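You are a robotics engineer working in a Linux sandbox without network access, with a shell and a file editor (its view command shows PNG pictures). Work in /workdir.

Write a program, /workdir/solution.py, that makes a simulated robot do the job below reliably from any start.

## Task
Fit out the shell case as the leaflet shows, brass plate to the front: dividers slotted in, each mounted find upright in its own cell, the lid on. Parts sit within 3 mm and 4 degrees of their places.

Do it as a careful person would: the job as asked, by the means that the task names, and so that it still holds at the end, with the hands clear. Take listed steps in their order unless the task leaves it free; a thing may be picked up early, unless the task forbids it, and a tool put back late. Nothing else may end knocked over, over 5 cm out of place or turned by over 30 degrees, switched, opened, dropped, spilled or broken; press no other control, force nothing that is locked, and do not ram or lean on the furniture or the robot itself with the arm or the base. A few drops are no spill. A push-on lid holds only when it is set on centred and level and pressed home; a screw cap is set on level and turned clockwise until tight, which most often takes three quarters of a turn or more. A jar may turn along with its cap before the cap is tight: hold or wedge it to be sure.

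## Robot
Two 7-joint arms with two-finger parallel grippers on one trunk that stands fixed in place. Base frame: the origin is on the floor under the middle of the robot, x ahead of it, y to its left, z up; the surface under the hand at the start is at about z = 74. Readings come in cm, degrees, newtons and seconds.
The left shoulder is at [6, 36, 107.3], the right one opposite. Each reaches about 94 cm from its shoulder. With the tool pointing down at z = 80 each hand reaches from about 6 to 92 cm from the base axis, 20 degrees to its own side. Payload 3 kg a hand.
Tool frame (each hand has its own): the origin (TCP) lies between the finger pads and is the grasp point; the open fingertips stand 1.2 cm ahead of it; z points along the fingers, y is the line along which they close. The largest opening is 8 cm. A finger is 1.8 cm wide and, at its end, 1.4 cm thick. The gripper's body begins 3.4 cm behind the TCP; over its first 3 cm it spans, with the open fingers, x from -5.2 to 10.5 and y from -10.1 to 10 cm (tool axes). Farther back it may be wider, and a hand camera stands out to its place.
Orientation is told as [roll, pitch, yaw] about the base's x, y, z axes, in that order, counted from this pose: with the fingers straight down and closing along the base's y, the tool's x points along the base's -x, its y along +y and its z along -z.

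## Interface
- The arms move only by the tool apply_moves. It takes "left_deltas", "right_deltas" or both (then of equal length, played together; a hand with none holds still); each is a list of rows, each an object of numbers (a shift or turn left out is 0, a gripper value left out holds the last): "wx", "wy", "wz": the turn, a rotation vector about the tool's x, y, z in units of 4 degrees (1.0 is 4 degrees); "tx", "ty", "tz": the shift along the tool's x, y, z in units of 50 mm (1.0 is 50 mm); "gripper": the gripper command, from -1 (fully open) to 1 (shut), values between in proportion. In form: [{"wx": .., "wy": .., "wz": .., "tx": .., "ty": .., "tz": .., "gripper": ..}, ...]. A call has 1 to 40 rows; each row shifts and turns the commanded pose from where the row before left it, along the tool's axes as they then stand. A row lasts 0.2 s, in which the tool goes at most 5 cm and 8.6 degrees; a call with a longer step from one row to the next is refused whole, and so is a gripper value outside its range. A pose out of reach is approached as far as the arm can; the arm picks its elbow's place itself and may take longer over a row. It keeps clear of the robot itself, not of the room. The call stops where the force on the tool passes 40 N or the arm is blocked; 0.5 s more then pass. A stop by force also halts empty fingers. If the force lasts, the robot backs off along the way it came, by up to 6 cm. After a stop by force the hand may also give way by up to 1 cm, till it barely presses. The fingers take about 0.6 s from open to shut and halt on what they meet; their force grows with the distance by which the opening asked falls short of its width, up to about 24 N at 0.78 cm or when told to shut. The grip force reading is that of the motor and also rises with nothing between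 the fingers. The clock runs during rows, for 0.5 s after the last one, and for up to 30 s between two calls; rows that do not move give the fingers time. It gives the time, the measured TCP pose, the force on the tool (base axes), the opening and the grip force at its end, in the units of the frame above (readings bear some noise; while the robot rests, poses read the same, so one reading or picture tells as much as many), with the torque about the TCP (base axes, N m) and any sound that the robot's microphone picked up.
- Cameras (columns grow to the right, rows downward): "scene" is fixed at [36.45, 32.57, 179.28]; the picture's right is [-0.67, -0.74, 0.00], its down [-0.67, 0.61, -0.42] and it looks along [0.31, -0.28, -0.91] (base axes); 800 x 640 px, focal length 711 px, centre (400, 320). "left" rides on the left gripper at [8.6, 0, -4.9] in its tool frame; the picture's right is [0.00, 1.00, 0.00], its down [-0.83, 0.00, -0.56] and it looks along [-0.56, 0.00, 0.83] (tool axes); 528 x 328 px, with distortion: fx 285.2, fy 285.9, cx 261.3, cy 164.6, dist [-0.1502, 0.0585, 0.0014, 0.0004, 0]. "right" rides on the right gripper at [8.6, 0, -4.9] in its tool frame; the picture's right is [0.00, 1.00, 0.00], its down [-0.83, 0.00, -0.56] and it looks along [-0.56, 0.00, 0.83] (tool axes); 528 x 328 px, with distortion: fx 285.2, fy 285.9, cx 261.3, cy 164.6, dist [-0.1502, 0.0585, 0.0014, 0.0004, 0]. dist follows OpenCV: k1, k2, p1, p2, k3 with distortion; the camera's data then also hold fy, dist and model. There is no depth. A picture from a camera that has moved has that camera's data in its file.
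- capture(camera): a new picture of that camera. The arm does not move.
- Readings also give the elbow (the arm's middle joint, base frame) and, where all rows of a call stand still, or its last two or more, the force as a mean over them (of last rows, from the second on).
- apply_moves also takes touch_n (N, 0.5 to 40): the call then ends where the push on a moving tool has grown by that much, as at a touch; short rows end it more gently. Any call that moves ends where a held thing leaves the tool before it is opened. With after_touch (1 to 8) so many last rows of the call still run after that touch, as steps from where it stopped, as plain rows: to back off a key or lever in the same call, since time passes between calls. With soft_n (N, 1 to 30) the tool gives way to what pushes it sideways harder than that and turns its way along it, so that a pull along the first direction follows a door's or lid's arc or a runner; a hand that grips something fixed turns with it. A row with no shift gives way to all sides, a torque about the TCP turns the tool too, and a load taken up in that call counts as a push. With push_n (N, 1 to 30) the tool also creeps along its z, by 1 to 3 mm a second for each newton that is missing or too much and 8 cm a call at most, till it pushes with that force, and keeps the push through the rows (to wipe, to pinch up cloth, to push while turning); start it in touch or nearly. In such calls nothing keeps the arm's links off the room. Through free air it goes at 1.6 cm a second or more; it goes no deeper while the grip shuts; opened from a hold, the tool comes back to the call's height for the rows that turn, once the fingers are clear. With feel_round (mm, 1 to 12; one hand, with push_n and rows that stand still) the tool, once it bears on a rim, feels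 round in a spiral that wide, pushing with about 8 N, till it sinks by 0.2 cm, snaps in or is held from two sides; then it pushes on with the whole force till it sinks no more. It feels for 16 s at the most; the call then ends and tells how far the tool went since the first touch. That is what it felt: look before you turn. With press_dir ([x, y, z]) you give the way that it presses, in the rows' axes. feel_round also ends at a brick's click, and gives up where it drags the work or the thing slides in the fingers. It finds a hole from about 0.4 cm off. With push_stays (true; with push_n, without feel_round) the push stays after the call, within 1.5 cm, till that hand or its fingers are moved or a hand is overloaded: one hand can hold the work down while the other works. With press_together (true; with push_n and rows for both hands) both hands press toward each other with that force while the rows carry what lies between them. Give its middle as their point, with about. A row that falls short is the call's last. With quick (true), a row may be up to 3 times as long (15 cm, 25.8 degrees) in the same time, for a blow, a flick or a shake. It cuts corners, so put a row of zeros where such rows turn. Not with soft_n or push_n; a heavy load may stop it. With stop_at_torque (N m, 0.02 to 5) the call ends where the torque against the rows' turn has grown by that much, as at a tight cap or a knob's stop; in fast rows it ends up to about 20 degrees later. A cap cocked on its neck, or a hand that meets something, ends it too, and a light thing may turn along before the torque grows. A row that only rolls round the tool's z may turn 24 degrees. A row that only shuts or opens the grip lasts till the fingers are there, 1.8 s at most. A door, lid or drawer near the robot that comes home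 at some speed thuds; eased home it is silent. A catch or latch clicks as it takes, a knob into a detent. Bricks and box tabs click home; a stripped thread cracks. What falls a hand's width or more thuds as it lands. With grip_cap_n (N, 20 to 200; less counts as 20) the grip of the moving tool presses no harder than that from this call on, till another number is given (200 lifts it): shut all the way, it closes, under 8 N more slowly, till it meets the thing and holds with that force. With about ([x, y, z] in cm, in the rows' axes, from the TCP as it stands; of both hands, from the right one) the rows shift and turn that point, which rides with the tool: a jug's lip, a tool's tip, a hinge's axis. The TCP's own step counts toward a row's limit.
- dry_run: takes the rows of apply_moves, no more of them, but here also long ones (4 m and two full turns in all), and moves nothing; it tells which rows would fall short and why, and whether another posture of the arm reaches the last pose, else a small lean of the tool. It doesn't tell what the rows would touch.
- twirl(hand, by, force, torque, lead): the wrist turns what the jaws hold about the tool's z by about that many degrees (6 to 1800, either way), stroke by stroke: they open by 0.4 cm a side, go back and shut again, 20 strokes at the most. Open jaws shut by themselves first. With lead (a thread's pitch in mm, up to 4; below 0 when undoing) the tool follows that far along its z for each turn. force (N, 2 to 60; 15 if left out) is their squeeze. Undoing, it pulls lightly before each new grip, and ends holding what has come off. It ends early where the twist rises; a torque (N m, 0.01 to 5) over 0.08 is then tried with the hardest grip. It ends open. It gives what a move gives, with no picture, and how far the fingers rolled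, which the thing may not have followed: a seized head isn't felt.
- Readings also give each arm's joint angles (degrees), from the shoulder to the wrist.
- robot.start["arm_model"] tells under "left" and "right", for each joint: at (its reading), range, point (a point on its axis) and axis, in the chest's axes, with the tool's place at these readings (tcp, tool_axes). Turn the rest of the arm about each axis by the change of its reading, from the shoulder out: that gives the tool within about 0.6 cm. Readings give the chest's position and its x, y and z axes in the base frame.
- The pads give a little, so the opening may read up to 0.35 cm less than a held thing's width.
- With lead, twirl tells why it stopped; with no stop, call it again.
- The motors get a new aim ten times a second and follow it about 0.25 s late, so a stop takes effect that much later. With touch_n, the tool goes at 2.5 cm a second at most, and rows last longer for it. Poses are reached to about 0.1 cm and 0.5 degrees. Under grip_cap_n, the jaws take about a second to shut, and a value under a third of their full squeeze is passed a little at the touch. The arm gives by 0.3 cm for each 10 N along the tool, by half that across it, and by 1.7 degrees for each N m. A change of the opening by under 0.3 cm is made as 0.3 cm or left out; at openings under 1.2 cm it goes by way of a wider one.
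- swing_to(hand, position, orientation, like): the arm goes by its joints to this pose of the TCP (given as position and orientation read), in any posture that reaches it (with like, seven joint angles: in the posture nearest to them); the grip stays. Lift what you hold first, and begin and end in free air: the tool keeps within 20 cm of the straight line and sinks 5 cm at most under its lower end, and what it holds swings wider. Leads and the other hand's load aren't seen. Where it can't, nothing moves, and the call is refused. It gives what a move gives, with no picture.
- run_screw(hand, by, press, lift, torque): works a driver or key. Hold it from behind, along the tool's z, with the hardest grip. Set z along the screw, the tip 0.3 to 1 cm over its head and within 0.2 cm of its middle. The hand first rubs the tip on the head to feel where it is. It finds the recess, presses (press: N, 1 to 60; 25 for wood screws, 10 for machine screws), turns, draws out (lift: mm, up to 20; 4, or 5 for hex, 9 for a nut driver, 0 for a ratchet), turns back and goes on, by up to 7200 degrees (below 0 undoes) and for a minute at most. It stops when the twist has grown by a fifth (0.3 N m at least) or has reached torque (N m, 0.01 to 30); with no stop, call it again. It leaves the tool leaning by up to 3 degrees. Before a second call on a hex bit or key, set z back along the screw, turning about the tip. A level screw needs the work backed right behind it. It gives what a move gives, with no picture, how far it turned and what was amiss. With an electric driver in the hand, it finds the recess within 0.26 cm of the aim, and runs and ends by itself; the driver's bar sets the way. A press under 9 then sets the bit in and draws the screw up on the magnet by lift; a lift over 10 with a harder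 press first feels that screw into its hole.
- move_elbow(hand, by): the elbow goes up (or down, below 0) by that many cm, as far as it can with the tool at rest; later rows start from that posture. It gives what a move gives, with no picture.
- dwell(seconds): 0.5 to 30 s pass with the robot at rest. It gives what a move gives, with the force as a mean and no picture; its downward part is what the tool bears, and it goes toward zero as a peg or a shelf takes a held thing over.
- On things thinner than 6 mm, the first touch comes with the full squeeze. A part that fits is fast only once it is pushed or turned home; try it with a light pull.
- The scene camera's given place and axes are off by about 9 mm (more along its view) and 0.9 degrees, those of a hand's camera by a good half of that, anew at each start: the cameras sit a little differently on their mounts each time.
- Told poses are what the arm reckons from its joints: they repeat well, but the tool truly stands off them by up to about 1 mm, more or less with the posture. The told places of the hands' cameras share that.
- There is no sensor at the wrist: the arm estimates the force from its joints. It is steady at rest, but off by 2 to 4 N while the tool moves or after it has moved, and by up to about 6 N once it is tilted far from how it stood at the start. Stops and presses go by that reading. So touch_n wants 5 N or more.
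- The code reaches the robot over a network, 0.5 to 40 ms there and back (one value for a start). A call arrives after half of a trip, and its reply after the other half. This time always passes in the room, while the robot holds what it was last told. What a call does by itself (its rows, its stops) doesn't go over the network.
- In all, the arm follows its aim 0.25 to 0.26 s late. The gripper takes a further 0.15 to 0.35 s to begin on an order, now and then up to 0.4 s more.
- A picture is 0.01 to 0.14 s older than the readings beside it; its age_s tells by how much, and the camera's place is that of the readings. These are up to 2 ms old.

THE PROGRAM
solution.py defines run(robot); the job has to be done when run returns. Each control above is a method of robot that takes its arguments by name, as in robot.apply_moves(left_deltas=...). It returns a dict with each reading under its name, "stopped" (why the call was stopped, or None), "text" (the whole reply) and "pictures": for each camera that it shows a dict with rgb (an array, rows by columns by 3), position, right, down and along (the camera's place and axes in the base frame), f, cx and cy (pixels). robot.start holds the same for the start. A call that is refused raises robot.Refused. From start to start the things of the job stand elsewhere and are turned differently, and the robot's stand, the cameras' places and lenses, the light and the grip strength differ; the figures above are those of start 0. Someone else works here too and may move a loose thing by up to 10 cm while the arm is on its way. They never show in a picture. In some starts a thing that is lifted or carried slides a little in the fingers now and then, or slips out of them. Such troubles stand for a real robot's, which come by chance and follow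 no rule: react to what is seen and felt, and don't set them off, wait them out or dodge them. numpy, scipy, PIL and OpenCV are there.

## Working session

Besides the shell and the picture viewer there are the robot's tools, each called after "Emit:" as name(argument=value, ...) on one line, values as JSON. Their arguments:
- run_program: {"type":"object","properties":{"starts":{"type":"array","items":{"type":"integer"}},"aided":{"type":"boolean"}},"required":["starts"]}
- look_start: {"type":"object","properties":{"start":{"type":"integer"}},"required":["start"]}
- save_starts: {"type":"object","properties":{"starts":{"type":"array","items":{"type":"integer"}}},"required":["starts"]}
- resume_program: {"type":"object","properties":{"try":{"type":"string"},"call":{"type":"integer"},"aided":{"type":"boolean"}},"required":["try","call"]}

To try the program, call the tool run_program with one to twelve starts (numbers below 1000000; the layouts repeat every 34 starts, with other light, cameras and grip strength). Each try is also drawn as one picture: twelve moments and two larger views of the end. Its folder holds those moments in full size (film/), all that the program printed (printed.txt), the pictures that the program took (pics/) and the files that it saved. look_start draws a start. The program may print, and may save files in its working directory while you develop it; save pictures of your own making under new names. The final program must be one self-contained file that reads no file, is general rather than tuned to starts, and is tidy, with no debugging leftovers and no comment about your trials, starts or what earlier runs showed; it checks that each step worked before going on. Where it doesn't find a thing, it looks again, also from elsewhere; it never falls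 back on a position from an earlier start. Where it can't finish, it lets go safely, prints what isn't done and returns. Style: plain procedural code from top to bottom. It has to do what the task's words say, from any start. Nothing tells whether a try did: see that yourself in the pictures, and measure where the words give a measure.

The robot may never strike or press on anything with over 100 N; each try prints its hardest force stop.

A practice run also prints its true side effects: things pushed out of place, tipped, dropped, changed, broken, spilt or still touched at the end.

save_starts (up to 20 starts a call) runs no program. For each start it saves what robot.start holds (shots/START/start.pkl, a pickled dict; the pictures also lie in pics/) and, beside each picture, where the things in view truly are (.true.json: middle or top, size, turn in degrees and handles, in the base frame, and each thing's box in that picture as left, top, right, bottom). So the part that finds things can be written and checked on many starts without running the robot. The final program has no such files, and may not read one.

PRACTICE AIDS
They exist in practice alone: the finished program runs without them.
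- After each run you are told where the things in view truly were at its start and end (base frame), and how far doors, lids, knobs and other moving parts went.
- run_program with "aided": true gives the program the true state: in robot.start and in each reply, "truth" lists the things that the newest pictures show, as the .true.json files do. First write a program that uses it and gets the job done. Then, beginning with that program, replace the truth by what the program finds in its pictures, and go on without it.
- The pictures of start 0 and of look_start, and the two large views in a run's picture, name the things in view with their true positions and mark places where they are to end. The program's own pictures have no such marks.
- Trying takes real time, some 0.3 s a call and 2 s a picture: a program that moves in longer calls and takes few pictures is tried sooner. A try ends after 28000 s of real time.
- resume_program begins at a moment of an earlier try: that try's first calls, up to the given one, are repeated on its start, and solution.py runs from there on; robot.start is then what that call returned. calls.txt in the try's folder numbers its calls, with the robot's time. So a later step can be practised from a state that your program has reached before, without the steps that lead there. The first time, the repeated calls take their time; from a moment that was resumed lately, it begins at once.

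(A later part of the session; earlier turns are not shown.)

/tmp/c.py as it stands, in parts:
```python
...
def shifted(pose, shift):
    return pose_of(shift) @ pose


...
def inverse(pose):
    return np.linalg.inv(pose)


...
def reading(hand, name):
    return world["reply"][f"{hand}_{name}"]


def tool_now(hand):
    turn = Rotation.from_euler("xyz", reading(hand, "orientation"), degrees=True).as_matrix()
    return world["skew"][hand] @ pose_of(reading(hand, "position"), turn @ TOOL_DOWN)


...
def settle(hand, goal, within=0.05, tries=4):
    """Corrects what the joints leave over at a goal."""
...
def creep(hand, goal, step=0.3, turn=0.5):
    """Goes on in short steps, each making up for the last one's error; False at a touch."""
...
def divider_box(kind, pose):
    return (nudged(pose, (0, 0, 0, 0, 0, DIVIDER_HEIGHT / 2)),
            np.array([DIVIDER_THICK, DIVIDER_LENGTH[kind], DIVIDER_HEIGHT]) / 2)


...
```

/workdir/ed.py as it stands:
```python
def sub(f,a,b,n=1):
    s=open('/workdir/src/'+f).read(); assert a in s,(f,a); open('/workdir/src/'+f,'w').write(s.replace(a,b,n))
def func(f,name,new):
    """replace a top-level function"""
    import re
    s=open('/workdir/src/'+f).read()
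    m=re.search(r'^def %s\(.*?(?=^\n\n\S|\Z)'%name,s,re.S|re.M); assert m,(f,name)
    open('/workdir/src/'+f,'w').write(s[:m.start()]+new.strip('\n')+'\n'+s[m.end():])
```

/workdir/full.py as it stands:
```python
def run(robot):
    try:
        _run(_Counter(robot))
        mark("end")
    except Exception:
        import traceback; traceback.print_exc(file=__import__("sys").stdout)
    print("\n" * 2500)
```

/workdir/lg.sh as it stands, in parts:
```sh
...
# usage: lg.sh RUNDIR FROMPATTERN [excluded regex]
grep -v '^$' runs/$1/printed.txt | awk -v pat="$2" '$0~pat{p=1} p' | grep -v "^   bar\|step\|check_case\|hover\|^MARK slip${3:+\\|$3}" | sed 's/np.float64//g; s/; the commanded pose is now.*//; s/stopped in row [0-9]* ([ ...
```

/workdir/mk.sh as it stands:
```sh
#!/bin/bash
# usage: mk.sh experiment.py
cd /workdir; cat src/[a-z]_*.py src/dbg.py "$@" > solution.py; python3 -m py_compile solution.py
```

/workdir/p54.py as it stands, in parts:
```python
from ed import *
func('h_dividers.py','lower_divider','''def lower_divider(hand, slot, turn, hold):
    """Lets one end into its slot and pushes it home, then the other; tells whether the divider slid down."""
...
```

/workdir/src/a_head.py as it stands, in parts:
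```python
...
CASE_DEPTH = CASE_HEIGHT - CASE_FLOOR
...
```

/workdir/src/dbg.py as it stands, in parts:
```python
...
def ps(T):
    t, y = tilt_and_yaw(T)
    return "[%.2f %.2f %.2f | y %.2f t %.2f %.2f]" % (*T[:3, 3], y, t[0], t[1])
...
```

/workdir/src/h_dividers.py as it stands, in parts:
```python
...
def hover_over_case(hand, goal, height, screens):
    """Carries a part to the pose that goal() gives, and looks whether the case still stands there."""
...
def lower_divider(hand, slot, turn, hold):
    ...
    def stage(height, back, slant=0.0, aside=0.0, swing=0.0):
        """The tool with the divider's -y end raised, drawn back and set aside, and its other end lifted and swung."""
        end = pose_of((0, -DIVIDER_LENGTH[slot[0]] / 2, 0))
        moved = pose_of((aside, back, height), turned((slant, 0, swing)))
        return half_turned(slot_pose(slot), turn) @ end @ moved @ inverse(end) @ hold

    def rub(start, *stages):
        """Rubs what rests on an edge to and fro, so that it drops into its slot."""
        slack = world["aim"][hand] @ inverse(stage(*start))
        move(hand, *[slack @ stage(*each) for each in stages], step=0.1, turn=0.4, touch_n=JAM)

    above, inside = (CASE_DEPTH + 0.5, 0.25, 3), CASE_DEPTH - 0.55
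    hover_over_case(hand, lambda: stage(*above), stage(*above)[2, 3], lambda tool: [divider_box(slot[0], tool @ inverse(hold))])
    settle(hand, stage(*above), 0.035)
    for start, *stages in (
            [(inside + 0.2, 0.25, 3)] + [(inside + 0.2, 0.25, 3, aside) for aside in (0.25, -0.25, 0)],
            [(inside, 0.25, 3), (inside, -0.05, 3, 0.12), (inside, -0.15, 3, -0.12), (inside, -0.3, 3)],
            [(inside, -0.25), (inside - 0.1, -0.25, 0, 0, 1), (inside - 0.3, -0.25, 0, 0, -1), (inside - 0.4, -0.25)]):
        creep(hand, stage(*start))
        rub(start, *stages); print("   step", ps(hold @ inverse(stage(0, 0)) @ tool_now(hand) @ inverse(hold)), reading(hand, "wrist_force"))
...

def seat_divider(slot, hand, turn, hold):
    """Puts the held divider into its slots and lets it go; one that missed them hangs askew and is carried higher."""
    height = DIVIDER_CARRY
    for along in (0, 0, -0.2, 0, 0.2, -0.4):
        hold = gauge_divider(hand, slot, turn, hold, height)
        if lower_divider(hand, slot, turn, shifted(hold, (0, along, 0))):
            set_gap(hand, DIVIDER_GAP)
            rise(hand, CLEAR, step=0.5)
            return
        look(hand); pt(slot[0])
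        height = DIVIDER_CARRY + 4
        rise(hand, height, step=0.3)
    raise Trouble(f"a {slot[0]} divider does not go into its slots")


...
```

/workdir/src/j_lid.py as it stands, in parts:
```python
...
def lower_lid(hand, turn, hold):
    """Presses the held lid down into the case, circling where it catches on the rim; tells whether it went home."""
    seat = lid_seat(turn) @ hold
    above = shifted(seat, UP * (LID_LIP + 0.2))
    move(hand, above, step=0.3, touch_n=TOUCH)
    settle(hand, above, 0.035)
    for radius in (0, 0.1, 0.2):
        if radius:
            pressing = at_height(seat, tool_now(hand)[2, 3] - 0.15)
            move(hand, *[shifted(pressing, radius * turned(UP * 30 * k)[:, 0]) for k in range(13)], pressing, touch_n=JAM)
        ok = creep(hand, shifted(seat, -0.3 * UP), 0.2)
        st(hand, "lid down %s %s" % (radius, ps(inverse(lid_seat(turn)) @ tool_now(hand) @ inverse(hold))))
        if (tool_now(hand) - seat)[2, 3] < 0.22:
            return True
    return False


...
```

Emit:
run_program(starts=[100,103,108,106], aided=true)

```text
start 100: the program ran to its end; ended at 1512 s after 887 calls; force stops 0; side effects: none; picture: runs/054_start100/film.png
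truly, at the start (base frame, cm): long divider middle [86.1, 38.6, 76.1], turned -88.0 degrees; short divider middle [87.0, -18.5, 76.1], turned -91.0 degrees; long divider middle [90.9, 38.8, 76.1], turned -88.0 degrees; short divider middle [91.8, -18.5, 76.1], turned -91.0 degrees; mounted pink scallop middle [72.6, -26.1, 75.8], turned -91.0 degrees; mounted green sea glass middle [61.5, -12.2, 75.6], turned -99.0 degrees; mounted white sand dollar middle [81.4, -17.6, 75.7], turned 104.0 degrees; mounted brown cockle middle [59.5, -28.8, 75.7], turned -66.0 degrees; mounted orange starfish middle [79.7, -6.6, 75.8], turned 110.0 degrees; mounted purple scallop middle [66.7, -29.9, 75.8], turned -18.0 degrees; mounted blue sea glass middle [81.6, -26.7, 75.6], turned -16.0 degrees; mounted beige whelk middle [72.8, -10.5, 76.1], turned -45.0 degrees; mounted yellow cockle middle [72.7, -18.3, 75.9], turned -114.0 degrees; glazed case lid middle [71.1, 38.1, 76.5], turned -88.0 degrees; mounted shell board middle [77.2, -18.4, 74.8], turned -91.0 degrees
truly, at the end (base frame, cm): long divider middle [77.0, 11.1, 76.5], turned -90.0 degrees; short divider middle [74.0, 14.7, 76.5], turned 180.0 degrees; long divider middle [70.8, 11.2, 76.5], turned -90.0 degrees; short divider middle [74.0, 7.7, 76.5], turned 180.0 degrees; mounted pink scallop middle [72.5, -26.3, 75.8], turned -90.0 degrees; mounted green sea glass middle [80.2, 11.2, 76.0], turned -90.0 degrees; mounted white sand dollar middle [81.2, -17.8, 75.7], turned 104.0 degrees; mounted brown cockle middle [73.9, 18.2, 76.3], turned -90.0 degrees; mounted orange starfish middle [74.3, 11.1, 76.2], turned 124.0 degrees; mounted purple scallop middle [74.1, 4.4, 76.2], turned -89.0 degrees; mounted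 blue sea glass middle [71.7, 2.8, 78.3], turned -75.0 degrees; mounted beige whelk middle [72.6, -10.7, 76.1], turned -44.0 degrees; mounted yellow cockle middle [72.5, -18.5, 75.9], turned -113.0 degrees; glazed case lid middle [71.3, 38.1, 76.5], turned -88.0 degrees; case lid board middle [76.4, 38.3, 74.8], turned -88.0 degrees

start 103: the program ran to its end; ended at 1224 s after 713 calls; force stops 0; side effects: none; picture: runs/054_start103/film.png
truly, at the start (base frame, cm): long divider middle [85.4, 34.3, 76.1], turned -86.0 degrees; short divider middle [86.7, -25.4, 76.1], turned -93.0 degrees; long divider middle [90.2, 34.6, 76.1], turned -86.0 degrees; short divider middle [91.5, -25.7, 76.1], turned -93.0 degrees; mounted pink scallop middle [72.0, -32.4, 75.8], turned -93.0 degrees; mounted green sea glass middle [60.5, -15.1, 75.6], turned -147.0 degrees; mounted white sand dollar middle [79.9, -25.1, 75.7], turned -93.0 degrees; mounted brown cockle middle [65.0, -35.3, 75.9], turned -61.0 degrees; mounted orange starfish middle [79.3, -19.5, 75.8], turned -95.0 degrees; mounted purple scallop middle [68.1, -19.6, 75.8], turned -37.0 degrees; mounted blue sea glass middle [79.5, -32.9, 75.6], turned -70.0 degrees; mounted beige whelk middle [72.5, -13.4, 76.1], turned 100.0 degrees; mounted yellow cockle middle [74.2, -26.7, 75.9], turned 80.0 degrees; glazed case lid middle [70.5, 33.3, 76.5], turned -86.0 degrees; shell case middle [78.8, 4.5, 76.3], turned -90.0 degrees; mounted shell board middle [76.9, -24.9, 74.8], turned -93.0 degrees
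truly, at the end (base frame, cm): long divider middle [77.5, 6.1, 76.5], turned -89.0 degrees; short divider middle [74.4, 9.6, 76.5], turned -179.0 degrees; long divider middle [71.3, 6.1, 76.5], turned -89.0 degrees; short divider middle [74.5, 2.6, 76.5], turned -180.0 degrees; mounted pink scallop middle [72.3, -32.4, 75.8], turned -93.0 degrees; mounted green sea glass middle [80.8, 6.3, 76.0], turned -90.0 degrees; mounted white sand dollar middle [80.6, -0.8, 76.1], turned -15.0 degrees; mounted brown cockle middle [65.3, -35.3, 75.9], turned -61.0 degrees; mounted orange starfish middle [74.5, 6.2, 76.2], turned -18.0 degrees; mounted purple scallop middle [69.3, -23.8, 75.7], turned 47.0 degrees; mounted blue sea glass middle [79.8, -32.8, 75.6], turned -70.0 degrees; mounted beige whelk middle [72.7, -13.4, 76.1], turned 101.0 degrees; mounted yellow cockle middle [74.5, -26.6, 75.9], turned 81.0 degrees; glazed case lid middle [70.6, 33.3, 76.5], turned -86.0 degrees; case lid board middle [75.9, 33.7, 74.8], turned -86.0 degrees

start 108: the program ran to its end; ended at 2437 s after 1477 calls; force stops 0; side effects: none; picture: runs/054_start108/film.png
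truly, at the start (base frame, cm): long divider middle [81.2, 34.8, 76.1], turned -91.0 degrees; short divider middle [82.6, -23.5, 76.1], turned -90.0 degrees; long divider middle [86.0, 34.7, 76.1], turned -91.0 degrees; short divider middle [87.4, -23.5, 76.1], turned -90.0 degrees; mounted pink scallop middle [68.3, -31.3, 75.8], turned -90.0 degrees; mounted green sea glass middle [61.1, -18.4, 75.6], turned -39.0 degrees; mounted white sand dollar middle [77.4, -23.5, 75.7], turned -67.0 degrees; mounted brown cockle middle [56.3, -36.2, 75.9], turned -136.0 degrees; mounted orange starfish middle [75.5, -14.0, 75.8], turned -38.0 degrees; mounted purple scallop middle [57.2, -25.2, 75.8], turned -91.0 degrees; mounted blue sea glass middle [75.8, -31.3, 75.6], turned -67.0 degrees; mounted beige whelk middle [68.3, -15.7, 76.1], turned -44.0 degrees; mounted yellow cockle middle [68.3, -23.5, 75.9], turned -113.0 degrees; glazed case lid middle [66.2, 35.1, 76.5], turned -91.0 degrees; mounted shell board middle [72.8, -23.5, 74.8], turned -90.0 degrees; shell case middle [73.8, 4.5, 76.3], turned -90.0 degrees
truly, at the end (base frame, cm): long divider middle [74.2, 5.8, 76.5], turned -90.0 degrees; short divider middle [71.2, 9.3, 76.5], turned 0.0 degrees; long divider middle [68.0, 5.8, 76.5], turned -90.0 degrees; short divider middle [71.1, 2.3, 76.5], turned -1.0 degrees; mounted pink scallop middle [77.3, 12.8, 76.2], turned -90.0 degrees; mounted green sea glass middle [77.5, 5.8, 76.0], turned -91.0 degrees; mounted white sand dollar middle [77.2, -1.3, 76.1], turned -89.0 degrees; mounted brown cockle middle [71.2, 12.9, 76.3], turned -90.0 degrees; mounted orange starfish middle [70.9, 5.8, 76.2], turned -90.0 degrees; mounted purple scallop middle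 [71.0, -1.3, 76.2], turned -89.0 degrees; mounted blue sea glass middle [64.9, 12.9, 76.0], turned -91.0 degrees; mounted beige whelk middle [64.9, 6.0, 76.5], turned -89.0 degrees; mounted yellow cockle middle [64.8, -1.1, 76.3], turned -90.0 degrees; glazed case lid middle [71.1, 5.7, 79.7], turned -90.0 degrees; case lid board middle [69.9, 35.0, 74.8], turned -91.0 degrees; mounted shell board middle [72.8, -23.6, 74.8], turned -90.0 degrees

start 106: the program ran to its end; ended at 2021 s after 1215 calls; force stops 0; side effects: none; picture: runs/054_start106/film.png
truly, at the start (base frame, cm): long divider middle [80.6, 35.2, 76.1], turned -90.0 degrees; short divider middle [82.6, -23.5, 76.1], turned -90.0 degrees; long divider middle [85.4, 35.2, 76.1], turned -90.0 degrees; short divider middle [87.4, -23.5, 76.1], turned -90.0 degrees; mounted pink scallop middle [68.5, -29.6, 75.8], turned -171.0 degrees; mounted green sea glass middle [56.4, -17.4, 75.6], turned 59.0 degrees; mounted white sand dollar middle [75.8, -23.5, 75.7], turned -90.0 degrees; mounted brown cockle middle [58.0, -36.4, 75.9], turned 80.0 degrees; mounted orange starfish middle [77.5, -13.0, 75.8], turned 79.0 degrees; mounted purple scallop middle [57.7, -27.6, 75.8], turned 24.0 degrees; mounted blue sea glass middle [75.8, -31.3, 75.6], turned -67.0 degrees; mounted beige whelk middle [67.7, -10.9, 76.1], turned 25.0 degrees; mounted yellow cockle middle [68.3, -23.5, 75.9], turned -113.0 degrees; glazed case lid middle [65.8, 32.1, 76.5], turned -7.0 degrees; case lid board middle [70.8, 35.1, 74.8], turned -90.0 degrees; shell case middle [73.8, 4.5, 76.3], turned -90.0 degrees
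truly, at the end (base frame, cm): long divider middle [72.2, 5.8, 76.5], turned 89.0 degrees; short divider middle [69.2, 9.4, 76.5], turned 179.0 degrees; long divider middle [66.0, 5.9, 76.5], turned -91.0 degrees; short divider middle [69.1, 2.4, 76.5], turned 179.0 degrees; mounted pink scallop middle [75.5, 12.7, 76.2], turned -89.0 degrees; mounted green sea glass middle [75.4, 5.8, 76.0], turned -92.0 degrees; mounted white sand dollar middle [75.2, -1.3, 76.1], turned -91.0 degrees; mounted brown cockle middle [69.2, 12.8, 76.3], turned -91.0 degrees; mounted orange starfish middle [69.1, 5.9, 76.2], turned 52.0 degrees; mounted purple scallop middle [68.8, -1.1, 76.2], turned -90.0 degrees; mounted blue sea glass middle [62.9, 12.9, 76.0], turned -91.0 degrees; mounted beige whelk middle [62.9, 6.0, 76.5], turned -92.0 degrees; mounted yellow cockle middle [62.9, -1.0, 76.3], turned -92.0 degrees; glazed case lid middle [69.0, 5.8, 79.7], turned 89.0 degrees; case lid board middle [69.8, 35.1, 74.8], turned -90.0 degrees; mounted shell board middle [72.7, -23.5, 74.8], turned -91.0 degrees
```

```bash
cd /workdir && cat > sm.py <<'EOF'
import sys,glob,re
for d in sorted(glob.glob('runs/%03d_*'%int(sys.argv[1]))):
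    L=[l.rstrip() for l in open(d+'/printed.txt') if l.strip()]
    print('==',d)
    out=[]
    for l in L:
        if l.startswith('divider'): out.append('\n div')
        elif 'biased' in l: out.append(l.strip()[7:])
        elif 'step D' in l: out.append('D'+l.split()[4])
        elif l.startswith('RESULT'): out.append('OK')
        elif 'on wall' in l: out.append('w')
        elif l.startswith('place') or l.startswith('relay'): out.append('\n '+' '.join(l.split()[:3]))
        elif 'DROP' in l: out.append('DROP')
        elif l.startswith('RES '): out.append('t' if 'twist' in l else 'p')
        elif l.startswith('   CELL') and 'brief' not in sys.argv and (not out or out[-1] in('DROP',) or out[-1].startswith('\n')): out.append(re.search(r'\[(\S+ \S+) \S+ \| y (\S+)',l).expand(r'(\1 \2)'))
        elif 'lid down' in l: out.append('L'+l.split()[2])
        elif l.startswith(('EVENT','Stopped','The ','Trace')) or 'EVENT' in l: out.append('\n  '+l[:150]+'\n')
        elif l.startswith('MARK') and l.split()[1] in('placed','checked'): out.append('\n '+l.split()[1])
    print(' '.join(out))
EOF
python3 sm.py 54
```

```text
== runs/054_start100

 relay brown cockle 
 div w [0.18 0.15 0.3 ] D1.18 D1.18 D1.18 w D-0.01 OK 
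 div w [-0.18  0.15 -0.3 ] D1.11 D1.14 D1.13 w D-0.02 OK 
 div w [-0.18 -0.15  0.3 ] D-0.00 OK 
 div w [-0.18 -0.15  0.3 ] D2.46 D1.91 D1.90 w D0.09 OK 
 place green sea (0.01 0.05 0.43) 
 place brown cockle DROP (0.21 -0.12 32.92) t t t p 
 place orange starfish DROP (0.08 -0.98 -35.18) p t t p t p 
 place purple scallop (0.13 0.26 2.65) t p 
 place blue sea DROP 
  EVENT call 801 t=1342 right [65.25 5.76 81.19 | y -28.95 t -0.18 0.10] gap 1.2 stopped in row 11 (right hand): the held thing left the tool; the comma
 
  EVENT slip 1 view 105 [62.29 18.65 80.08] short divider [68.9, 14.7, 76.5] y-90 t0; long divider [65.8, 11.2, 76.5] y0 t0
 (1.12 -1.61 37.01) 
  Stopped: the blue sea glass is nowhere to be seen. Not fitted: the pink scallop, the white sand dollar, the blue sea glass, the beige whelk, the yello

== runs/054_start103

 relay green sea 
 div w [0.18 0.15 0.3 ] D1.13 D1.13 D1.13 w D-0.01 OK 
 div w [-0.18  0.15 -0.3 ] D1.13 D1.19 D1.18 w D-0.01 OK 
 div w [-0.18 -0.15  0.3 ] D-0.02 OK 
 div w [-0.18 -0.15  0.3 ] D1.64 D1.45 D1.46 w D-0.03 OK 
 place green sea (0.09 0.14 0.16) 
 place white sand DROP (0.11 -0.14 29.50) t p 
 place orange starfish DROP (-0.04 -0.50 -17.91) p t p 
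 place purple scallop 
  EVENT call 635 t=1075 left [61.04 -19.34 81.01 | y 14.26 t 0.10 0.02] gap 0.0 stopped in row 6 (left hand): the held thing left the tool; the commande
 
  EVENT slip 1 view 89 [ 61.04 -19.34  81.01] purple scallop [61.9, -23.4, 75.7] y136 t165; beige whelk [65.4, -13.0, 76.1] y-170 t0
 
  Stopped: the purple scallop is nowhere to be seen. Not fitted: the pink scallop, the brown cockle, the purple scallop, the blue sea glass, the beige w

== runs/054_start106

 relay green sea 
 relay brown cockle 
 relay beige whelk 
 div w [0.18 0.15 0.3 ] D1.09 D1.09 D1.10 w D0.02 OK 
 div w [-0.18  0.15 -0.3 ] D1.10 D1.13 D1.12 w D-0.00 OK 
 div w [-0.18 -0.15  0.3 ] D-0.00 OK 
 div w [-0.18 -0.15  0.3 ] D1.67 D1.53 D1.53 w D-0.01 OK 
 place green sea (0.03 0.01 -0.76) 
 place white sand DROP (0.41 -0.01 29.00) p t p 
 place brown cockle DROP (-0.45 -0.13 54.20) p t p t p 
 place orange starfish (0.02 -0.06 -0.07) 
 place purple scallop (0.09 -0.06 2.71) t p 
 place blue sea (0.01 -0.05 -2.86) t p 
 place beige whelk DROP (0.34 -0.35 6.40) p t p 
 place yellow cockle DROP (-0.33 0.71 -12.14) p t p 
 relay pink scallop 
 place pink scallop DROP (-0.46 -0.09 25.94) p t 
 placed (0.04 -0.15 2.24) 
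 checked L0
== runs/054_start108

 relay brown cockle 
 div w [ 0.18 -0.15 -0.3 ] D0.01 OK 
 div w [-0.18 -0.15  0.3 ] D1.88 D1.88 D1.85 w D-0.01 OK 
 div w [ 0.18  0.15 -0.3 ] D2.30 D2.11 D1.66 w D-0.01 OK 
 div w [-0.18  0.15 -0.3 ] D2.68 D2.66 D2.64 w D-0.04 OK 
 place green sea (-0.13 0.28 -3.93) t p 
 place white sand DROP 
  EVENT call 525 t=860 right [73.12 -6.24 81.12 | y -3.67 t 0.11 0.19] gap 0.0 stopped in row 11 (right hand): the held thing left the tool; the command
 
  EVENT slip 1 view 81 [73.12 -6.24 81.12] white sand dollar [73.3, -9.8, 75.5] y-20 t21; orange starfish [72.0, -14.0, 75.8] y52 t0
 (0.79 -1.32 21.50) 
 place orange starfish DROP (-0.89 0.59 30.88) p t p 
 place purple scallop DROP (-0.81 -0.17 -39.01) p p t t p 
 place blue sea DROP (-0.92 1.10 52.97) p t t t p 
 place beige whelk DROP (-0.43 -0.43 -2.66) p 
 place yellow cockle DROP (-0.64 0.10 -10.10) p t 
 place brown cockle DROP (-0.53 0.94 -18.30) p t 
 relay pink scallop 
 place pink scallop (-0.06 -0.04 0.19) 
 relay white sand 
 place white sand (-0.13 0.10 -6.00) t p 
 placed (-0.10 -0.01 0.56) p p p t p p p p t p 
 checked L0 L0.1 L0.2 L0 L0.1 L0.2 L0 L0.1 L0.2
```

```bash
cd /workdir && for d in runs/03[5-9]_* runs/04[0-9]_* runs/05[2-4]_*; do inj=$(grep -c "EVENT injected" $d/printed.txt); np=$(grep -c "^place\|^relay" $d/printed.txt); nd=$(grep -c "on wall" $d/printed.txt); nl=$(grep -c "lid down 0 " $d/printed.txt); s=$(grep -c "held thing left" $d/printed.txt); echo -n "${d#runs/}:f$np,d$nd,l$nl,inj$inj,S$s "; done | sed 's/_start/s/g; s/,inj0//g; s/,S0//g'; echo; grep -H -A1 "held thing left" runs/03[5-9]_*/printed.txt runs/04*/printed.txt runs/05[2-4]_*/printed.txt | sed 's/runs.//; s/.printed.txt//; s/stopped in//; s/: the held thing.*//' | grep -v "^--" | cut -c1-175
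```

```text
035s1:f12,d7,l0,S1 035s16:f3,d4,l0,S2 035s2:f10,d4,l0 035s30:f12,d6,l0 036s12:f0,d0,l0 036s3:f11,d4,l0 036s4:f13,d5,l0 036s5:f11,d4,l0,S1 036s6:f7,d4,l0 036s7:f10,d6,l0 036s8:f8,d4,l0 036s9:f2,d4,l0 037s9:f0,d0,l0 038s9:f0,d0,l0 039s9:f9,d0,l0 040s9:f0,d0,l0 041s9:f0,d0,l0 042s10:f11,d4,l0,S1 042s11:f12,d4,l0 042s12:f12,d4,l0 042s13:f14,d6,l0 042s14:f11,d4,l0 042s5:f1,d4,l0,S1 042s6:f6,d4,l0 042s7:f10,d4,l0 042s8:f12,d5,l0 042s9:f10,d5,l0 043s15:f0,d4,l0,inj3 043s17:f1,d1,l0,inj1 043s18:f1,d0,l0,inj1 043s19:f2,d7,l0,inj2 043s20:f1,d0,l0,inj1 043s21:f2,d5,l0,inj4 043s22:f2,d2,l0,inj2 043s23:f3,d0,l0,inj1 044s40:f1,d4,l0,inj5 044s41:f0,d4,l0,inj5 044s42:f2,d4,l0,inj5,S1 044s43:f1,d10,l0,inj5 044s44:f1,d6,l0,inj2 044s45:f3,d4,l0,inj5 044s46:f2,d5,l0,inj4 044s47:f2,d4,l0,inj5,S1 044s48:f2,d5,l0,inj5,S1 044s49:f0,d5,l0,inj5 045s42:f0,d0,l0 046s42:f0,d0,l0 047s40:f1,d4,l0,inj5 047s41:f0,d5,l0,inj5,S2 047s44:f1,d5,l0,inj5,S1 047s45:f3,d8,l0,inj4,S1 047s46:f2,d4,l0,inj5 047s49:f0,d2,l0,inj4 048s45:f0,d11,l1 048s46:f0,d7,l1 048s49:f0,d5,l0 049s41:f0,d3,l0 049s45:f0,d8,l1,S1 049s46:f0,d11,l1,S1 049s49:f0,d2,l0 052s100:f13,d5,l3 052s103:f1,d8,l0 052s104:f18,d5,l0 052s106:f13,d4,l1 052s108:f1,d6,l0 053s100:f1,d8,l0 053s103:f1,d9,l0 053s104:f0,d6,l0 053s108:f1,d9,l0,S1 054s100:f6,d7,l0,S1 054s103:f5,d7,l0,S1 054s106:f13,d7,l1 054s108:f13,d7,l3,S1 
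035_start1:EVENT call 863 t=1296 left [65.25 32.94 81.17 | y 51.60 t 0.08 -0.06] gap 0.0  row 8 (left hand)
035_start1-lid at [-5.88 27.76 -3.19 | y 5.48 t -0.04 0.02]
035_start16:EVENT call 141 t=275 left [75.57 27.08 85.07 | y 58.20 t -0.02 -0.22] gap 0.0  row 5 (left hand)
035_start16-   check_case 33 [-0.00 0.00 0.00 | y 0.00 t 0.00 0.00] 0.0
035_start16:EVENT call 352 t=542 right [83.61 -25.26 84.11 | y 89.60 t -0.10 -0.20] gap 0.0  row 6 (right hand)
035_start16-Stopped: a short divider is out of reach. Not fitted: a short divider, the pink scallop, the green sea glass, the white sand dollar, the brown cockle, the orange s
036_start5:EVENT call 677 t=1017 left [64.74 31.45 80.93 | y 47.50 t 0.42 0.16] gap 0.0  row 7 (left hand)
036_start5-EVENT slip 1 view 98 [64.74 31.45 80.93] glazed case lid [64.6, 31.5, 76.5] y0 t0; brown cockle [64.9, 11.5, 76.3] y0 t0
042_start10:EVENT call 340 t=521 right [67.14 -23.94 81.17 | y -38.18 t -0.28 -0.03] gap 0.0  row 5 (right hand)
042_start10-EVENT slip 1 view 51 [ 67.14 -23.94  81.17] beige whelk [65.4, -20.7, 76.1] y46 t0; pink scallop [66.4, -27.6, 75.8] y27 t0
042_start5:EVENT call 285 t=432 right [66.93 -6.33 82.61 | y 179.63 t -0.10 -0.20] gap 0.0  row 1 (right hand)
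042_start5-EVENT slip 1 view 46 [66.93 -6.31 82.52] short divider [65.2, -6.2, 79.9] y90 t0; orange starfish [71.9, -14.5, 75.8] y-139 t0
044_start42:EVENT call 551 t=824 right [62.39 -12.63 95.63 | y 56.08 t 20.89 6.16] gap 0.0  row 12 (right hand)
044_start42-EVENT slip 5 view 71 [ 62.39 -12.63  95.63] beige whelk [61.2, -12.5, 76.1] y-119 t0; green sea glass [54.8, -13.3, 75.6] y-165 t0
044_start47:EVENT call 261 t=424 left [61.97 7.56 80.70 | y -90.00 t -2.60 -0.10] gap 0.0  row 2 (left hand)
044_start47-EVENT slip 3 view 48 [61.97  7.56 80.7 ] long divider [62.0, 4.6, 76.5] y0 t0; long divider [68.3, 4.5, 76.5] y0 t0
044_start48:EVENT call 347 t=646 left [82.90 48.29 82.81 | y -83.99 t 0.01 -0.10] gap 0.0  row 6 (left hand)
044_start48-EVENT slip 3 view 71 [82.9  48.29 82.81] long divider [83.6, 39.4, 74.2] y8 t90; glazed case lid [59.0, 29.6, 76.5] y4 t0
047_start41:EVENT call 237 t=392 left [78.12 19.08 75.91 | y -85.87 t -0.26 12.01] gap 0.0  row 1 (left hand)
047_start41:   missed left t=392 [78.12 19.08 75.91 | y -85.87 t -0.26 12.01] F [-0.6, -0.3, -1.8] gap 0.0 31.9  row 1 (left hand)
047_start41-   bar [78.75 30.85 76.78 | y -6.00 t 4.43 -0.47] [79.13 30.71 76.15 | y -8.85 t 12.55 60.49] share 0.96 grey 2.85 other 0.05
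047_start44:EVENT call 204 t=356 left [84.56 33.80 81.59 | y -90.43 t 0.20 0.30] gap 0.0  row 4 (left hand)
047_start44-EVENT slip 2 view 39 [84.56 33.8  81.59] long divider [84.3, 30.6, 76.7] y0 t5; glazed case lid [64.6, 30.5, 76.5] y-1 t0
047_start45:EVENT call 49 t=82 right [58.28 -20.41 81.19 | y -72.94 t -0.11 0.70] gap 2.12  row 5 (right hand)
047_start45-EVENT slip 1 view 18 [ 58.24 -20.45  76.69] green sea glass [53.2, -17.8, 74.8] y-76 t180; beige whelk [68.3, -20.7, 76.1] y46 t0
049_start45:EVENT call 294 t=452 left [57.26 8.42 80.61 | y -87.61 t 8.40 0.25] gap 0.68  row 3 (left hand)
049_start45-EVENT slip 2 view 52 [57.2   8.43 85.96] long divider [57.6, 0.2, 77.2] y-177 t91; long divider [67.7, -0.6, 76.5] y0 t0
049_start46:EVENT call 288 t=450 left [84.44 38.26 81.41 | y -91.99 t 0.30 0.09] gap 0.0  row 4 (left hand)
049_start46-EVENT slip 2 view 53 [84.44 38.26 81.41] long divider [84.3, 35.1, 76.1] y-2 t0; glazed case lid [64.7, 35.5, 76.5] y-2 t0
053_start108:EVENT call 256 t=413 left [84.62 38.37 82.23 | y -91.30 t -0.20 0.20] gap 0.0  row 5 (left hand)
053_start108-EVENT slip 1 view 44 [84.62 38.37 82.23] long divider [84.5, 35.1, 76.1] y-1 t0; glazed case lid [64.7, 35.1, 76.5] y-1 t0
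054_start100:EVENT call 801 t=1342 right [65.25 5.76 81.19 | y -28.95 t -0.18 0.10] gap 1.2  row 11 (right hand)
054_start100-EVENT slip 1 view 105 [62.29 18.65 80.08] short divider [68.9, 14.7, 76.5] y-90 t0; long divider [65.8, 11.2, 76.5] y0 t0
054_start103:EVENT call 635 t=1075 left [61.04 -19.34 81.01 | y 14.26 t 0.10 0.02] gap 0.0  row 6 (left hand)
054_start103-EVENT slip 1 view 89 [ 61.04 -19.34  81.01] purple scallop [61.9, -23.4, 75.7] y136 t165; beige whelk [65.4, -13.0, 76.1] y-170 t0
054_start108:EVENT call 525 t=860 right [73.12 -6.24 81.12 | y -3.67 t 0.11 0.19] gap 0.0  row 11 (right hand)
054_start108-EVENT slip 1 view 81 [73.12 -6.24 81.12] white sand dollar [73.3, -9.8, 75.5] y-20 t21; orange starfish [72.0, -14.0, 75.8] y52 t0
```

```bash
cd /workdir && grep -v '^$' runs/054_start108/printed.txt | awk '/MARK placed/{p=1} p' | grep -v "check_case\|press\|preload\|^      T \(mounted\|shell\)" | sed 's/np.float64//g' | cut -c1-175 | head -70; echo; grep -v '^$' runs/052_start100/printed.txt | awk '/MARK checked/{p=1} p' | cut -c1-175 | head -22
```

```text
MARK placed call 1160 t=1956
   shoved left t=1974 [60.21 5.91 77.29 | y -0.73 t -0.10 0.20] F [-5.5, -1.8, 4.8] gap 6.96 0.4  
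case slid [71.44 5.87 74.00 | y -0.70 t 0.00 0.00] {'case': (3.8421322390467623), 'left': (1.5100528271860156), 'right': (3.564805231387524)}
   CELL pink scallop 141 [-0.10 -0.01 -0.04 | y 0.56 t 0.00 0.00] score 0.70 share 0.92
   CELL green sea glass 142 [0.21 -0.01 0.04 | y -0.18 t 0.00 0.00] score 1.23 share 0.86
   CELL green sea glass 143 [0.21 -0.02 0.04 | y -0.17 t 0.00 0.00] score 1.23 share 0.88
RES green sea glass push lag -0.08 0.0 wanted [-0.21  0.02] 0.2 left [-0.21  0.02] 0.2
   CELL green sea glass 144 [0.21 -0.01 0.04 | y -0.20 t 0.00 0.00] score 1.24 share 0.91
RES green sea glass push lag 0.13 0.0 wanted [-0.21  0.02] 0.2 left [-0.21  0.01] 0.2
   CELL green sea glass 145 [0.21 -0.01 0.04 | y -0.06 t 0.00 0.00] score 1.22 share 0.91
RES green sea glass push lag 0.34 0.0 wanted [-0.21  0.01] 0.2 left [-0.21  0.02] 0.1
   CELL white sand dollar 146 [-0.01 -0.01 -0.05 | y -3.50 t 0.00 0.00] score 1.25 share 1.00
   CELL white sand dollar 147 [-0.03 -0.08 -0.03 | y 1.50 t 0.00 0.00] score 1.09 share 0.96
RES white sand dollar twist lag -0.08 0.0 wanted [0.01 0.01] 3.5 left [0.03 0.08] -1.5
   CELL brown cockle 148 [-0.00 0.18 0.00 | y 0.30 t 0.00 0.00] score 0.84 share 1.00
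   CELL brown cockle 149 [-0.03 0.14 0.04 | y 0.44 t 0.00 0.00] score 0.79 share 1.00
RES brown cockle push lag -0.08 0.0 wanted [-0.   -0.18] -0.3 left [ 0.02 -0.14] -0.4
   CELL orange starfish 150 [0.21 0.07 0.01 | y 1.97 t 0.00 0.00] score 0.98 share 0.73
   CELL orange starfish 151 [-0.13 0.01 0.01 | y 1.97 t 0.00 0.00] score 0.94 share 0.67
RES orange starfish push lag -0.08 0.0 wanted [-0.21 -0.07] -2.0 left [ 0.13 -0.01] -2.0
   CELL purple scallop 152 [-0.10 -0.18 -0.00 | y 1.71 t 0.00 0.00] score 0.84 share 0.73
   CELL purple scallop 153 [-0.05 -0.12 -0.03 | y 1.07 t 0.00 0.00] score 0.84 share 0.83
RES purple scallop push lag -0.08 0.0 wanted [0.1  0.18] -1.7 left [0.05 0.12] -1.1
   CELL blue sea glass 154 [0.00 -0.19 0.06 | y 0.37 t 0.00 0.00] score 1.79 share 0.90
   CELL blue sea glass 155 [-0.06 0.01 0.05 | y 0.47 t 0.00 0.00] score 1.79 share 0.85
RES blue sea glass push lag -0.08 0.0 wanted [-0.    0.19] -0.4 left [ 0.06 -0.01] -0.5
   CELL beige whelk 156 [0.08 0.17 -0.01 | y -2.63 t 0.00 0.00] score 1.13 share 0.96
   CELL beige whelk 157 [0.11 0.34 -0.01 | y 2.03 t 0.00 0.00] score 0.91 share 0.96
RES beige whelk twist lag -0.08 0.0 wanted [-0.08 -0.16] 2.6 left [-0.11 -0.34] -2.0
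   CELL beige whelk 158 [0.05 -0.00 -0.00 | y 2.11 t 0.00 0.00] score 0.89 share 0.96
RES beige whelk push lag -0.08 0.0 wanted [-0.11 -0.34] -2.0 left [-0.05  0.  ] -2.1
   CELL yellow cockle 159 [-0.04 0.08 -0.01 | y -0.56 t 0.00 0.00] score 1.15 share 1.00
MARK checked call 1395 t=2306
lid at [-7.10 29.15 -3.21 | y -0.63 t 0.23 0.06]
   hover 161 [0.03 0.03 0.03 | y 0.00 t 0.01 0.01] 0.7 [0.07 0.08 0.06 0.01 0.01 0.01]
      T glazed case lid [64.7, 35.1, 76.5] -1.0 0
   gripped left t=2324 [64.75 35.20 77.85 | y 46.79 t -15.77 15.34] F [0.7, -1.3, 4.0] gap 1.71 43.2  
   held 162 [0.14 0.09 0.23 | y -0.02 t 0.31 0.37] 1.0 [0.67 0.54 0.32 0.04 0.12 0.13]
      T glazed case lid [71.3, 5.9, 82.7] -1.0 0
   held 163 [-0.00 -0.02 0.06 | y -0.07 t -0.01 -0.03] 1.0 [0.68 0.55 0.32 0.04 0.12 0.14]
      T glazed case lid [71.2, 5.8, 80.6] -1.0 1
   lid down 0 [0.05 0.02 0.57 | y 0.06 t -0.10 0.19] left t=2341 [71.39 5.79 81.33 | y 47.25 t -16.56 14.79] F [1.4, -0.3, 0.8] gap 1.71 43.2 stopped in row 2 (left hand): the
   lid down 0.1 [0.00 0.04 0.28 | y 0.08 t 0.17 0.20] left t=2346 [71.34 5.79 81.04 | y 47.31 t -16.30 14.78] F [1.8, -0.7, 1.8] gap 1.71 42.5 stopped in row 2 (left hand): th
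   lid down 0.2 [0.01 0.06 0.27 | y 0.06 t 0.05 0.06] left t=2352 [71.34 5.82 81.03 | y 47.25 t -16.41 14.66] F [0.8, -0.5, 6.3] gap 1.71 43.2 stopped in row 2 (left hand): th
   held 164 [-0.01 0.02 -0.07 | y 0.02 t 0.41 0.50] 1.0 [0.71 0.56 0.32 0.04 0.12 0.14]
      T glazed case lid [71.3, 5.7, 82.8] 0.0 0
   held 165 [-0.01 -0.00 0.05 | y 0.05 t 0.09 -0.16] 1.0 [0.69 0.54 0.32 0.04 0.12 0.13]
      T glazed case lid [71.3, 5.7, 80.8] 0.0 1
   lid down 0 [-0.01 0.00 0.27 | y -0.01 t 0.03 0.12] left t=2360 [71.20 5.77 81.05 | y 47.06 t -16.90 14.43] F [1.8, -1.5, 1.5] gap 1.71 43.1 stopped in row 2 (left hand): th
   lid down 0.1 [-0.01 0.03 0.26 | y -0.09 t 0.15 0.25] left t=2365 [71.20 5.79 81.04 | y 47.02 t -16.76 14.58] F [1.4, -1.8, 4.2] gap 1.71 43.3 stopped in row 2 (left hand): 
   lid down 0.2 [-0.01 0.01 0.26 | y -0.09 t 0.08 0.32] left t=2371 [71.21 5.78 81.04 | y 47.03 t -16.83 14.65] F [1.5, -2.0, 3.7] gap 1.71 42.7 stopped in row 2 (left hand): 
   held 166 [0.04 0.07 0.03 | y 0.26 t 0.28 -0.07] 1.0 [0.68 0.54 0.31 0.04 0.12 0.13]
      T glazed case lid [71.3, 5.8, 82.8] 0.0 0
   held 167 [-0.01 0.01 0.01 | y -0.07 t 0.01 0.00] 1.0 [0.67 0.53 0.31 0.04 0.12 0.13]
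      T glazed case lid [71.2, 5.7, 80.7] 0.0 1
   lid down 0 [0.05 0.07 0.28 | y 0.12 t 0.18 0.04] left t=2383 [71.13 5.76 81.03 | y 46.98 t -17.02 14.45] F [2.2, -1.1, 0.7] gap 1.71 43.0 stopped in row 2 (left hand): the 
   lid down 0.1 [0.05 0.07 0.27 | y 0.02 t 0.18 0.04] left t=2388 [71.13 5.76 81.02 | y 46.88 t -16.99 14.48] F [1.3, -1.3, 2.9] gap 1.71 43.0 stopped in row 2 (left hand): th
   lid down 0.2 [0.03 0.08 0.27 | y -0.02 t 0.24 0.11] left t=2394 [71.11 5.76 81.02 | y 46.86 t -16.92 14.56] F [1.3, -0.4, 3.6] gap 1.71 43.0 stopped in row 2 (left hand): t
lid at [-0.23 -0.03 -0.00 | y 0.24 t 0.29 0.09]
MARK shut call 1462 t=2401
   board 169 [69.22 -23.53 74.00 | y -0.35 t 0.00 0.00] [69.21 -23.52 74.00 | y -0.38 t 0.00 0.00] [0.99, 0.99, 0.74, 0.58]
   shoved right t=2423 [54.96 -23.44 75.61 | y -0.27 t 0.10 0.10] F [-1.6, -1.4, 0.1] gap 7.0 0.1  
   board 170 [72.84 -23.54 74.00 | y -0.38 t 0.00 0.00] [72.69 -23.57 74.00 | y -0.52 t 0.00 0.00] [0.98, 0.97, 0.95, 0.55]
board slid right [69.21 -23.52 74.00 | y -0.38 t 0.00 0.00] [72.69 -23.57 74.00 | y -0.52 t 0.00 0.00] {'case': (3.8421322390467623), 'left': (1.5100528271860156), 'right': (0
MARK end call 1477 t=2437

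MARK checked call 883 t=1341
lid at [-11.49 27.59 -3.20 | y 3.46 t 0.02 -0.13]
   hover 125 [0.00 -0.04 -0.04 | y -0.09 t 0.05 0.02] 0.82 [0.08 0.08 0.08 0.01 0.01 0.01]
      T glazed case lid [64.7, 37.9, 76.5] 2.0 0
   gripped left t=1360 [64.75 37.83 77.81 | y -130.46 t 16.85 -13.99] F [1.3, 0.3, 0.0] gap 1.74 24.6  
   held 126 [-0.12 -0.01 0.26 | y 0.06 t 0.00 -0.35] 1.0 [0.27 0.28 0.14 0.03 0.03 0.08]
      T glazed case lid [75.3, 10.1, 82.7] -2.0 0
   held 127 [0.01 -0.05 0.01 | y -0.02 t -0.11 0.11] 1.0 [0.26 0.27 0.13 0.03 0.03 0.07]
      T glazed case lid [75.5, 10.1, 80.7] -2.0 0
   check_case 127 [0.01 0.05 0.00 | y 0.01 t 0.00 0.00] 0.98
   lid down 0 [-0.04 -0.09 0.36 | y -0.15 t -0.11 -0.10] left t=1379 [75.42 10.04 81.14 | y -134.00 t 15.82 -15.14] F [1.0, -1.1, -0.7] gap 1.74 23.6 stopped in row 2 (left ha
   lid down 0.1 [0.03 -0.07 0.23 | y -0.21 t 0.02 -0.10] left t=1384 [75.49 10.05 81.01 | y -134.08 t 15.94 -15.17] F [0.0, -1.7, 6.7] gap 1.74 24.3  
   lid down 0.2 [0.02 -0.07 0.23 | y -0.21 t 0.02 -0.10] left t=1390 [75.48 10.05 81.01 | y -134.08 t 15.94 -15.17] F [-1.6, -0.3, 0.8] gap 1.74 23.7 stopped in row 2 (left ha
   held 128 [-0.04 0.00 -0.01 | y 0.21 t -0.02 0.05] 1.0 [0.27 0.27 0.14 0.03 0.03 0.08]
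      T glazed case lid [75.5, 10.1, 82.9] -2.0 0
   held 129 [0.01 0.02 0.03 | y -0.03 t -0.17 0.05] 1.0 [0.26 0.28 0.13 0.03 0.03 0.08]
      T glazed case lid [75.5, 10.1, 80.7] -2.0 0
   check_case 129 [0.05 0.07 0.00 | y -0.02 t 0.00 0.00] 0.98
   lid down 0 [-0.06 -0.10 0.48 | y -0.05 t -0.30 -0.01] left t=1400 [75.49 10.08 81.24 | y -134.10 t 15.79 -15.17] F [-1.0, 1.0, -1.0] gap 1.74 24.1 stopped in row 2 (left ha
   lid down 0.1 [-0.02 -0.09 0.41 | y -0.22 t -0.01 -0.14] left t=1405 [75.53 10.08 81.17 | y -134.28 t 16.03 -15.36] F [-0.2, 0.8, 0.5] gap 1.74 23.7 stopped in row 2 (left h
   lid down 0.2 [0.04 -0.02 0.26 | y 0.08 t -0.16 -0.01] left t=1411 [75.59 10.16 81.02 | y -133.98 t 15.96 -15.14] F [0.3, 1.0, 0.4] gap 1.74 23.6 stopped in row 2 (left hand
   held 130 [0.01 -0.05 -0.03 | y 0.01 t 0.09 -0.04] 1.0 [0.27 0.27 0.14 0.03 0.03 0.07]
```

```bash
cd /workdir && cat > p55.py <<'EOF'
from ed import *
s=open('src/h_dividers.py').read()
a=s.index('    above, inside = (CASE_DEPTH + 0.5, 0.25, 3)'); b=s.index('def seat_divider')
s=s[:a]+'''    above, inside = (CASE_DEPTH + 0.5, 0.15, 3), CASE_DEPTH - 0.55
    hover_over_case(hand, lambda: stage(*above), stage(*above)[2, 3], lambda tool: [divider_box(slot[0], tool @ inverse(hold))])
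    settle(hand, stage(*above), 0.035)
    for start, *stages in (
            [(inside + 0.2, 0.15, 3, aside) for aside in (0, 0.25, -0.25, 0)],
            [(inside, 0.15, 3), (inside, -0.25, 3)],
            [(inside, -0.2), (inside - 0.1, -0.2, 0, 0, 1.5), (inside - 0.3, -0.2, 0, 0, -1.5), (inside - 0.4, -0.2)]):
        creep(hand, stage(*start))
        rub(start, *stages); print("   step", ps(hold @ inverse(stage(0, 0)) @ tool_now(hand) @ inverse(hold)), reading(hand, "wrist_force"))
    for _ in range(2):
        creep(hand, stage(-0.2, -0.17)); print("   step D", ps(hold @ inverse(stage(0, 0)) @ tool_now(hand) @ inverse(hold)), reading(hand, "wrist_force"))
        if (tool_now(hand) - stage(0, 0))[2, 3] < 0.25:
            return True
    return False


'''+s[b:]
open('src/h_dividers.py','w').write(s)
sub('h_dividers.py','for along in (0, 0, -0.2, 0, 0.2, -0.4):','for aside, along in ((0, 0), (0, 0), (0.15, 0), (-0.15, 0), (0, -0.15), (0, 0.15), (0.3, -0.1), (-0.3, -0.1)):')
sub('h_dividers.py','shifted(hold, (0, along, 0))','shifted(hold, (aside, along, 0))')
sub('j_lid.py','    for radius in (0, 0.1, 0.2):','    for radius, most in ((0, 0.22), (0.1, 0.3), (0.2, 0.36)):')
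sub('j_lid.py','(tool_now(hand) - seat)[2, 3] < 0.22','(tool_now(hand) - seat)[2, 3] < most')
EOF
PYTHONPATH=. python3 p55.py && ./mk.sh full.py && echo built
```

```text
built
```

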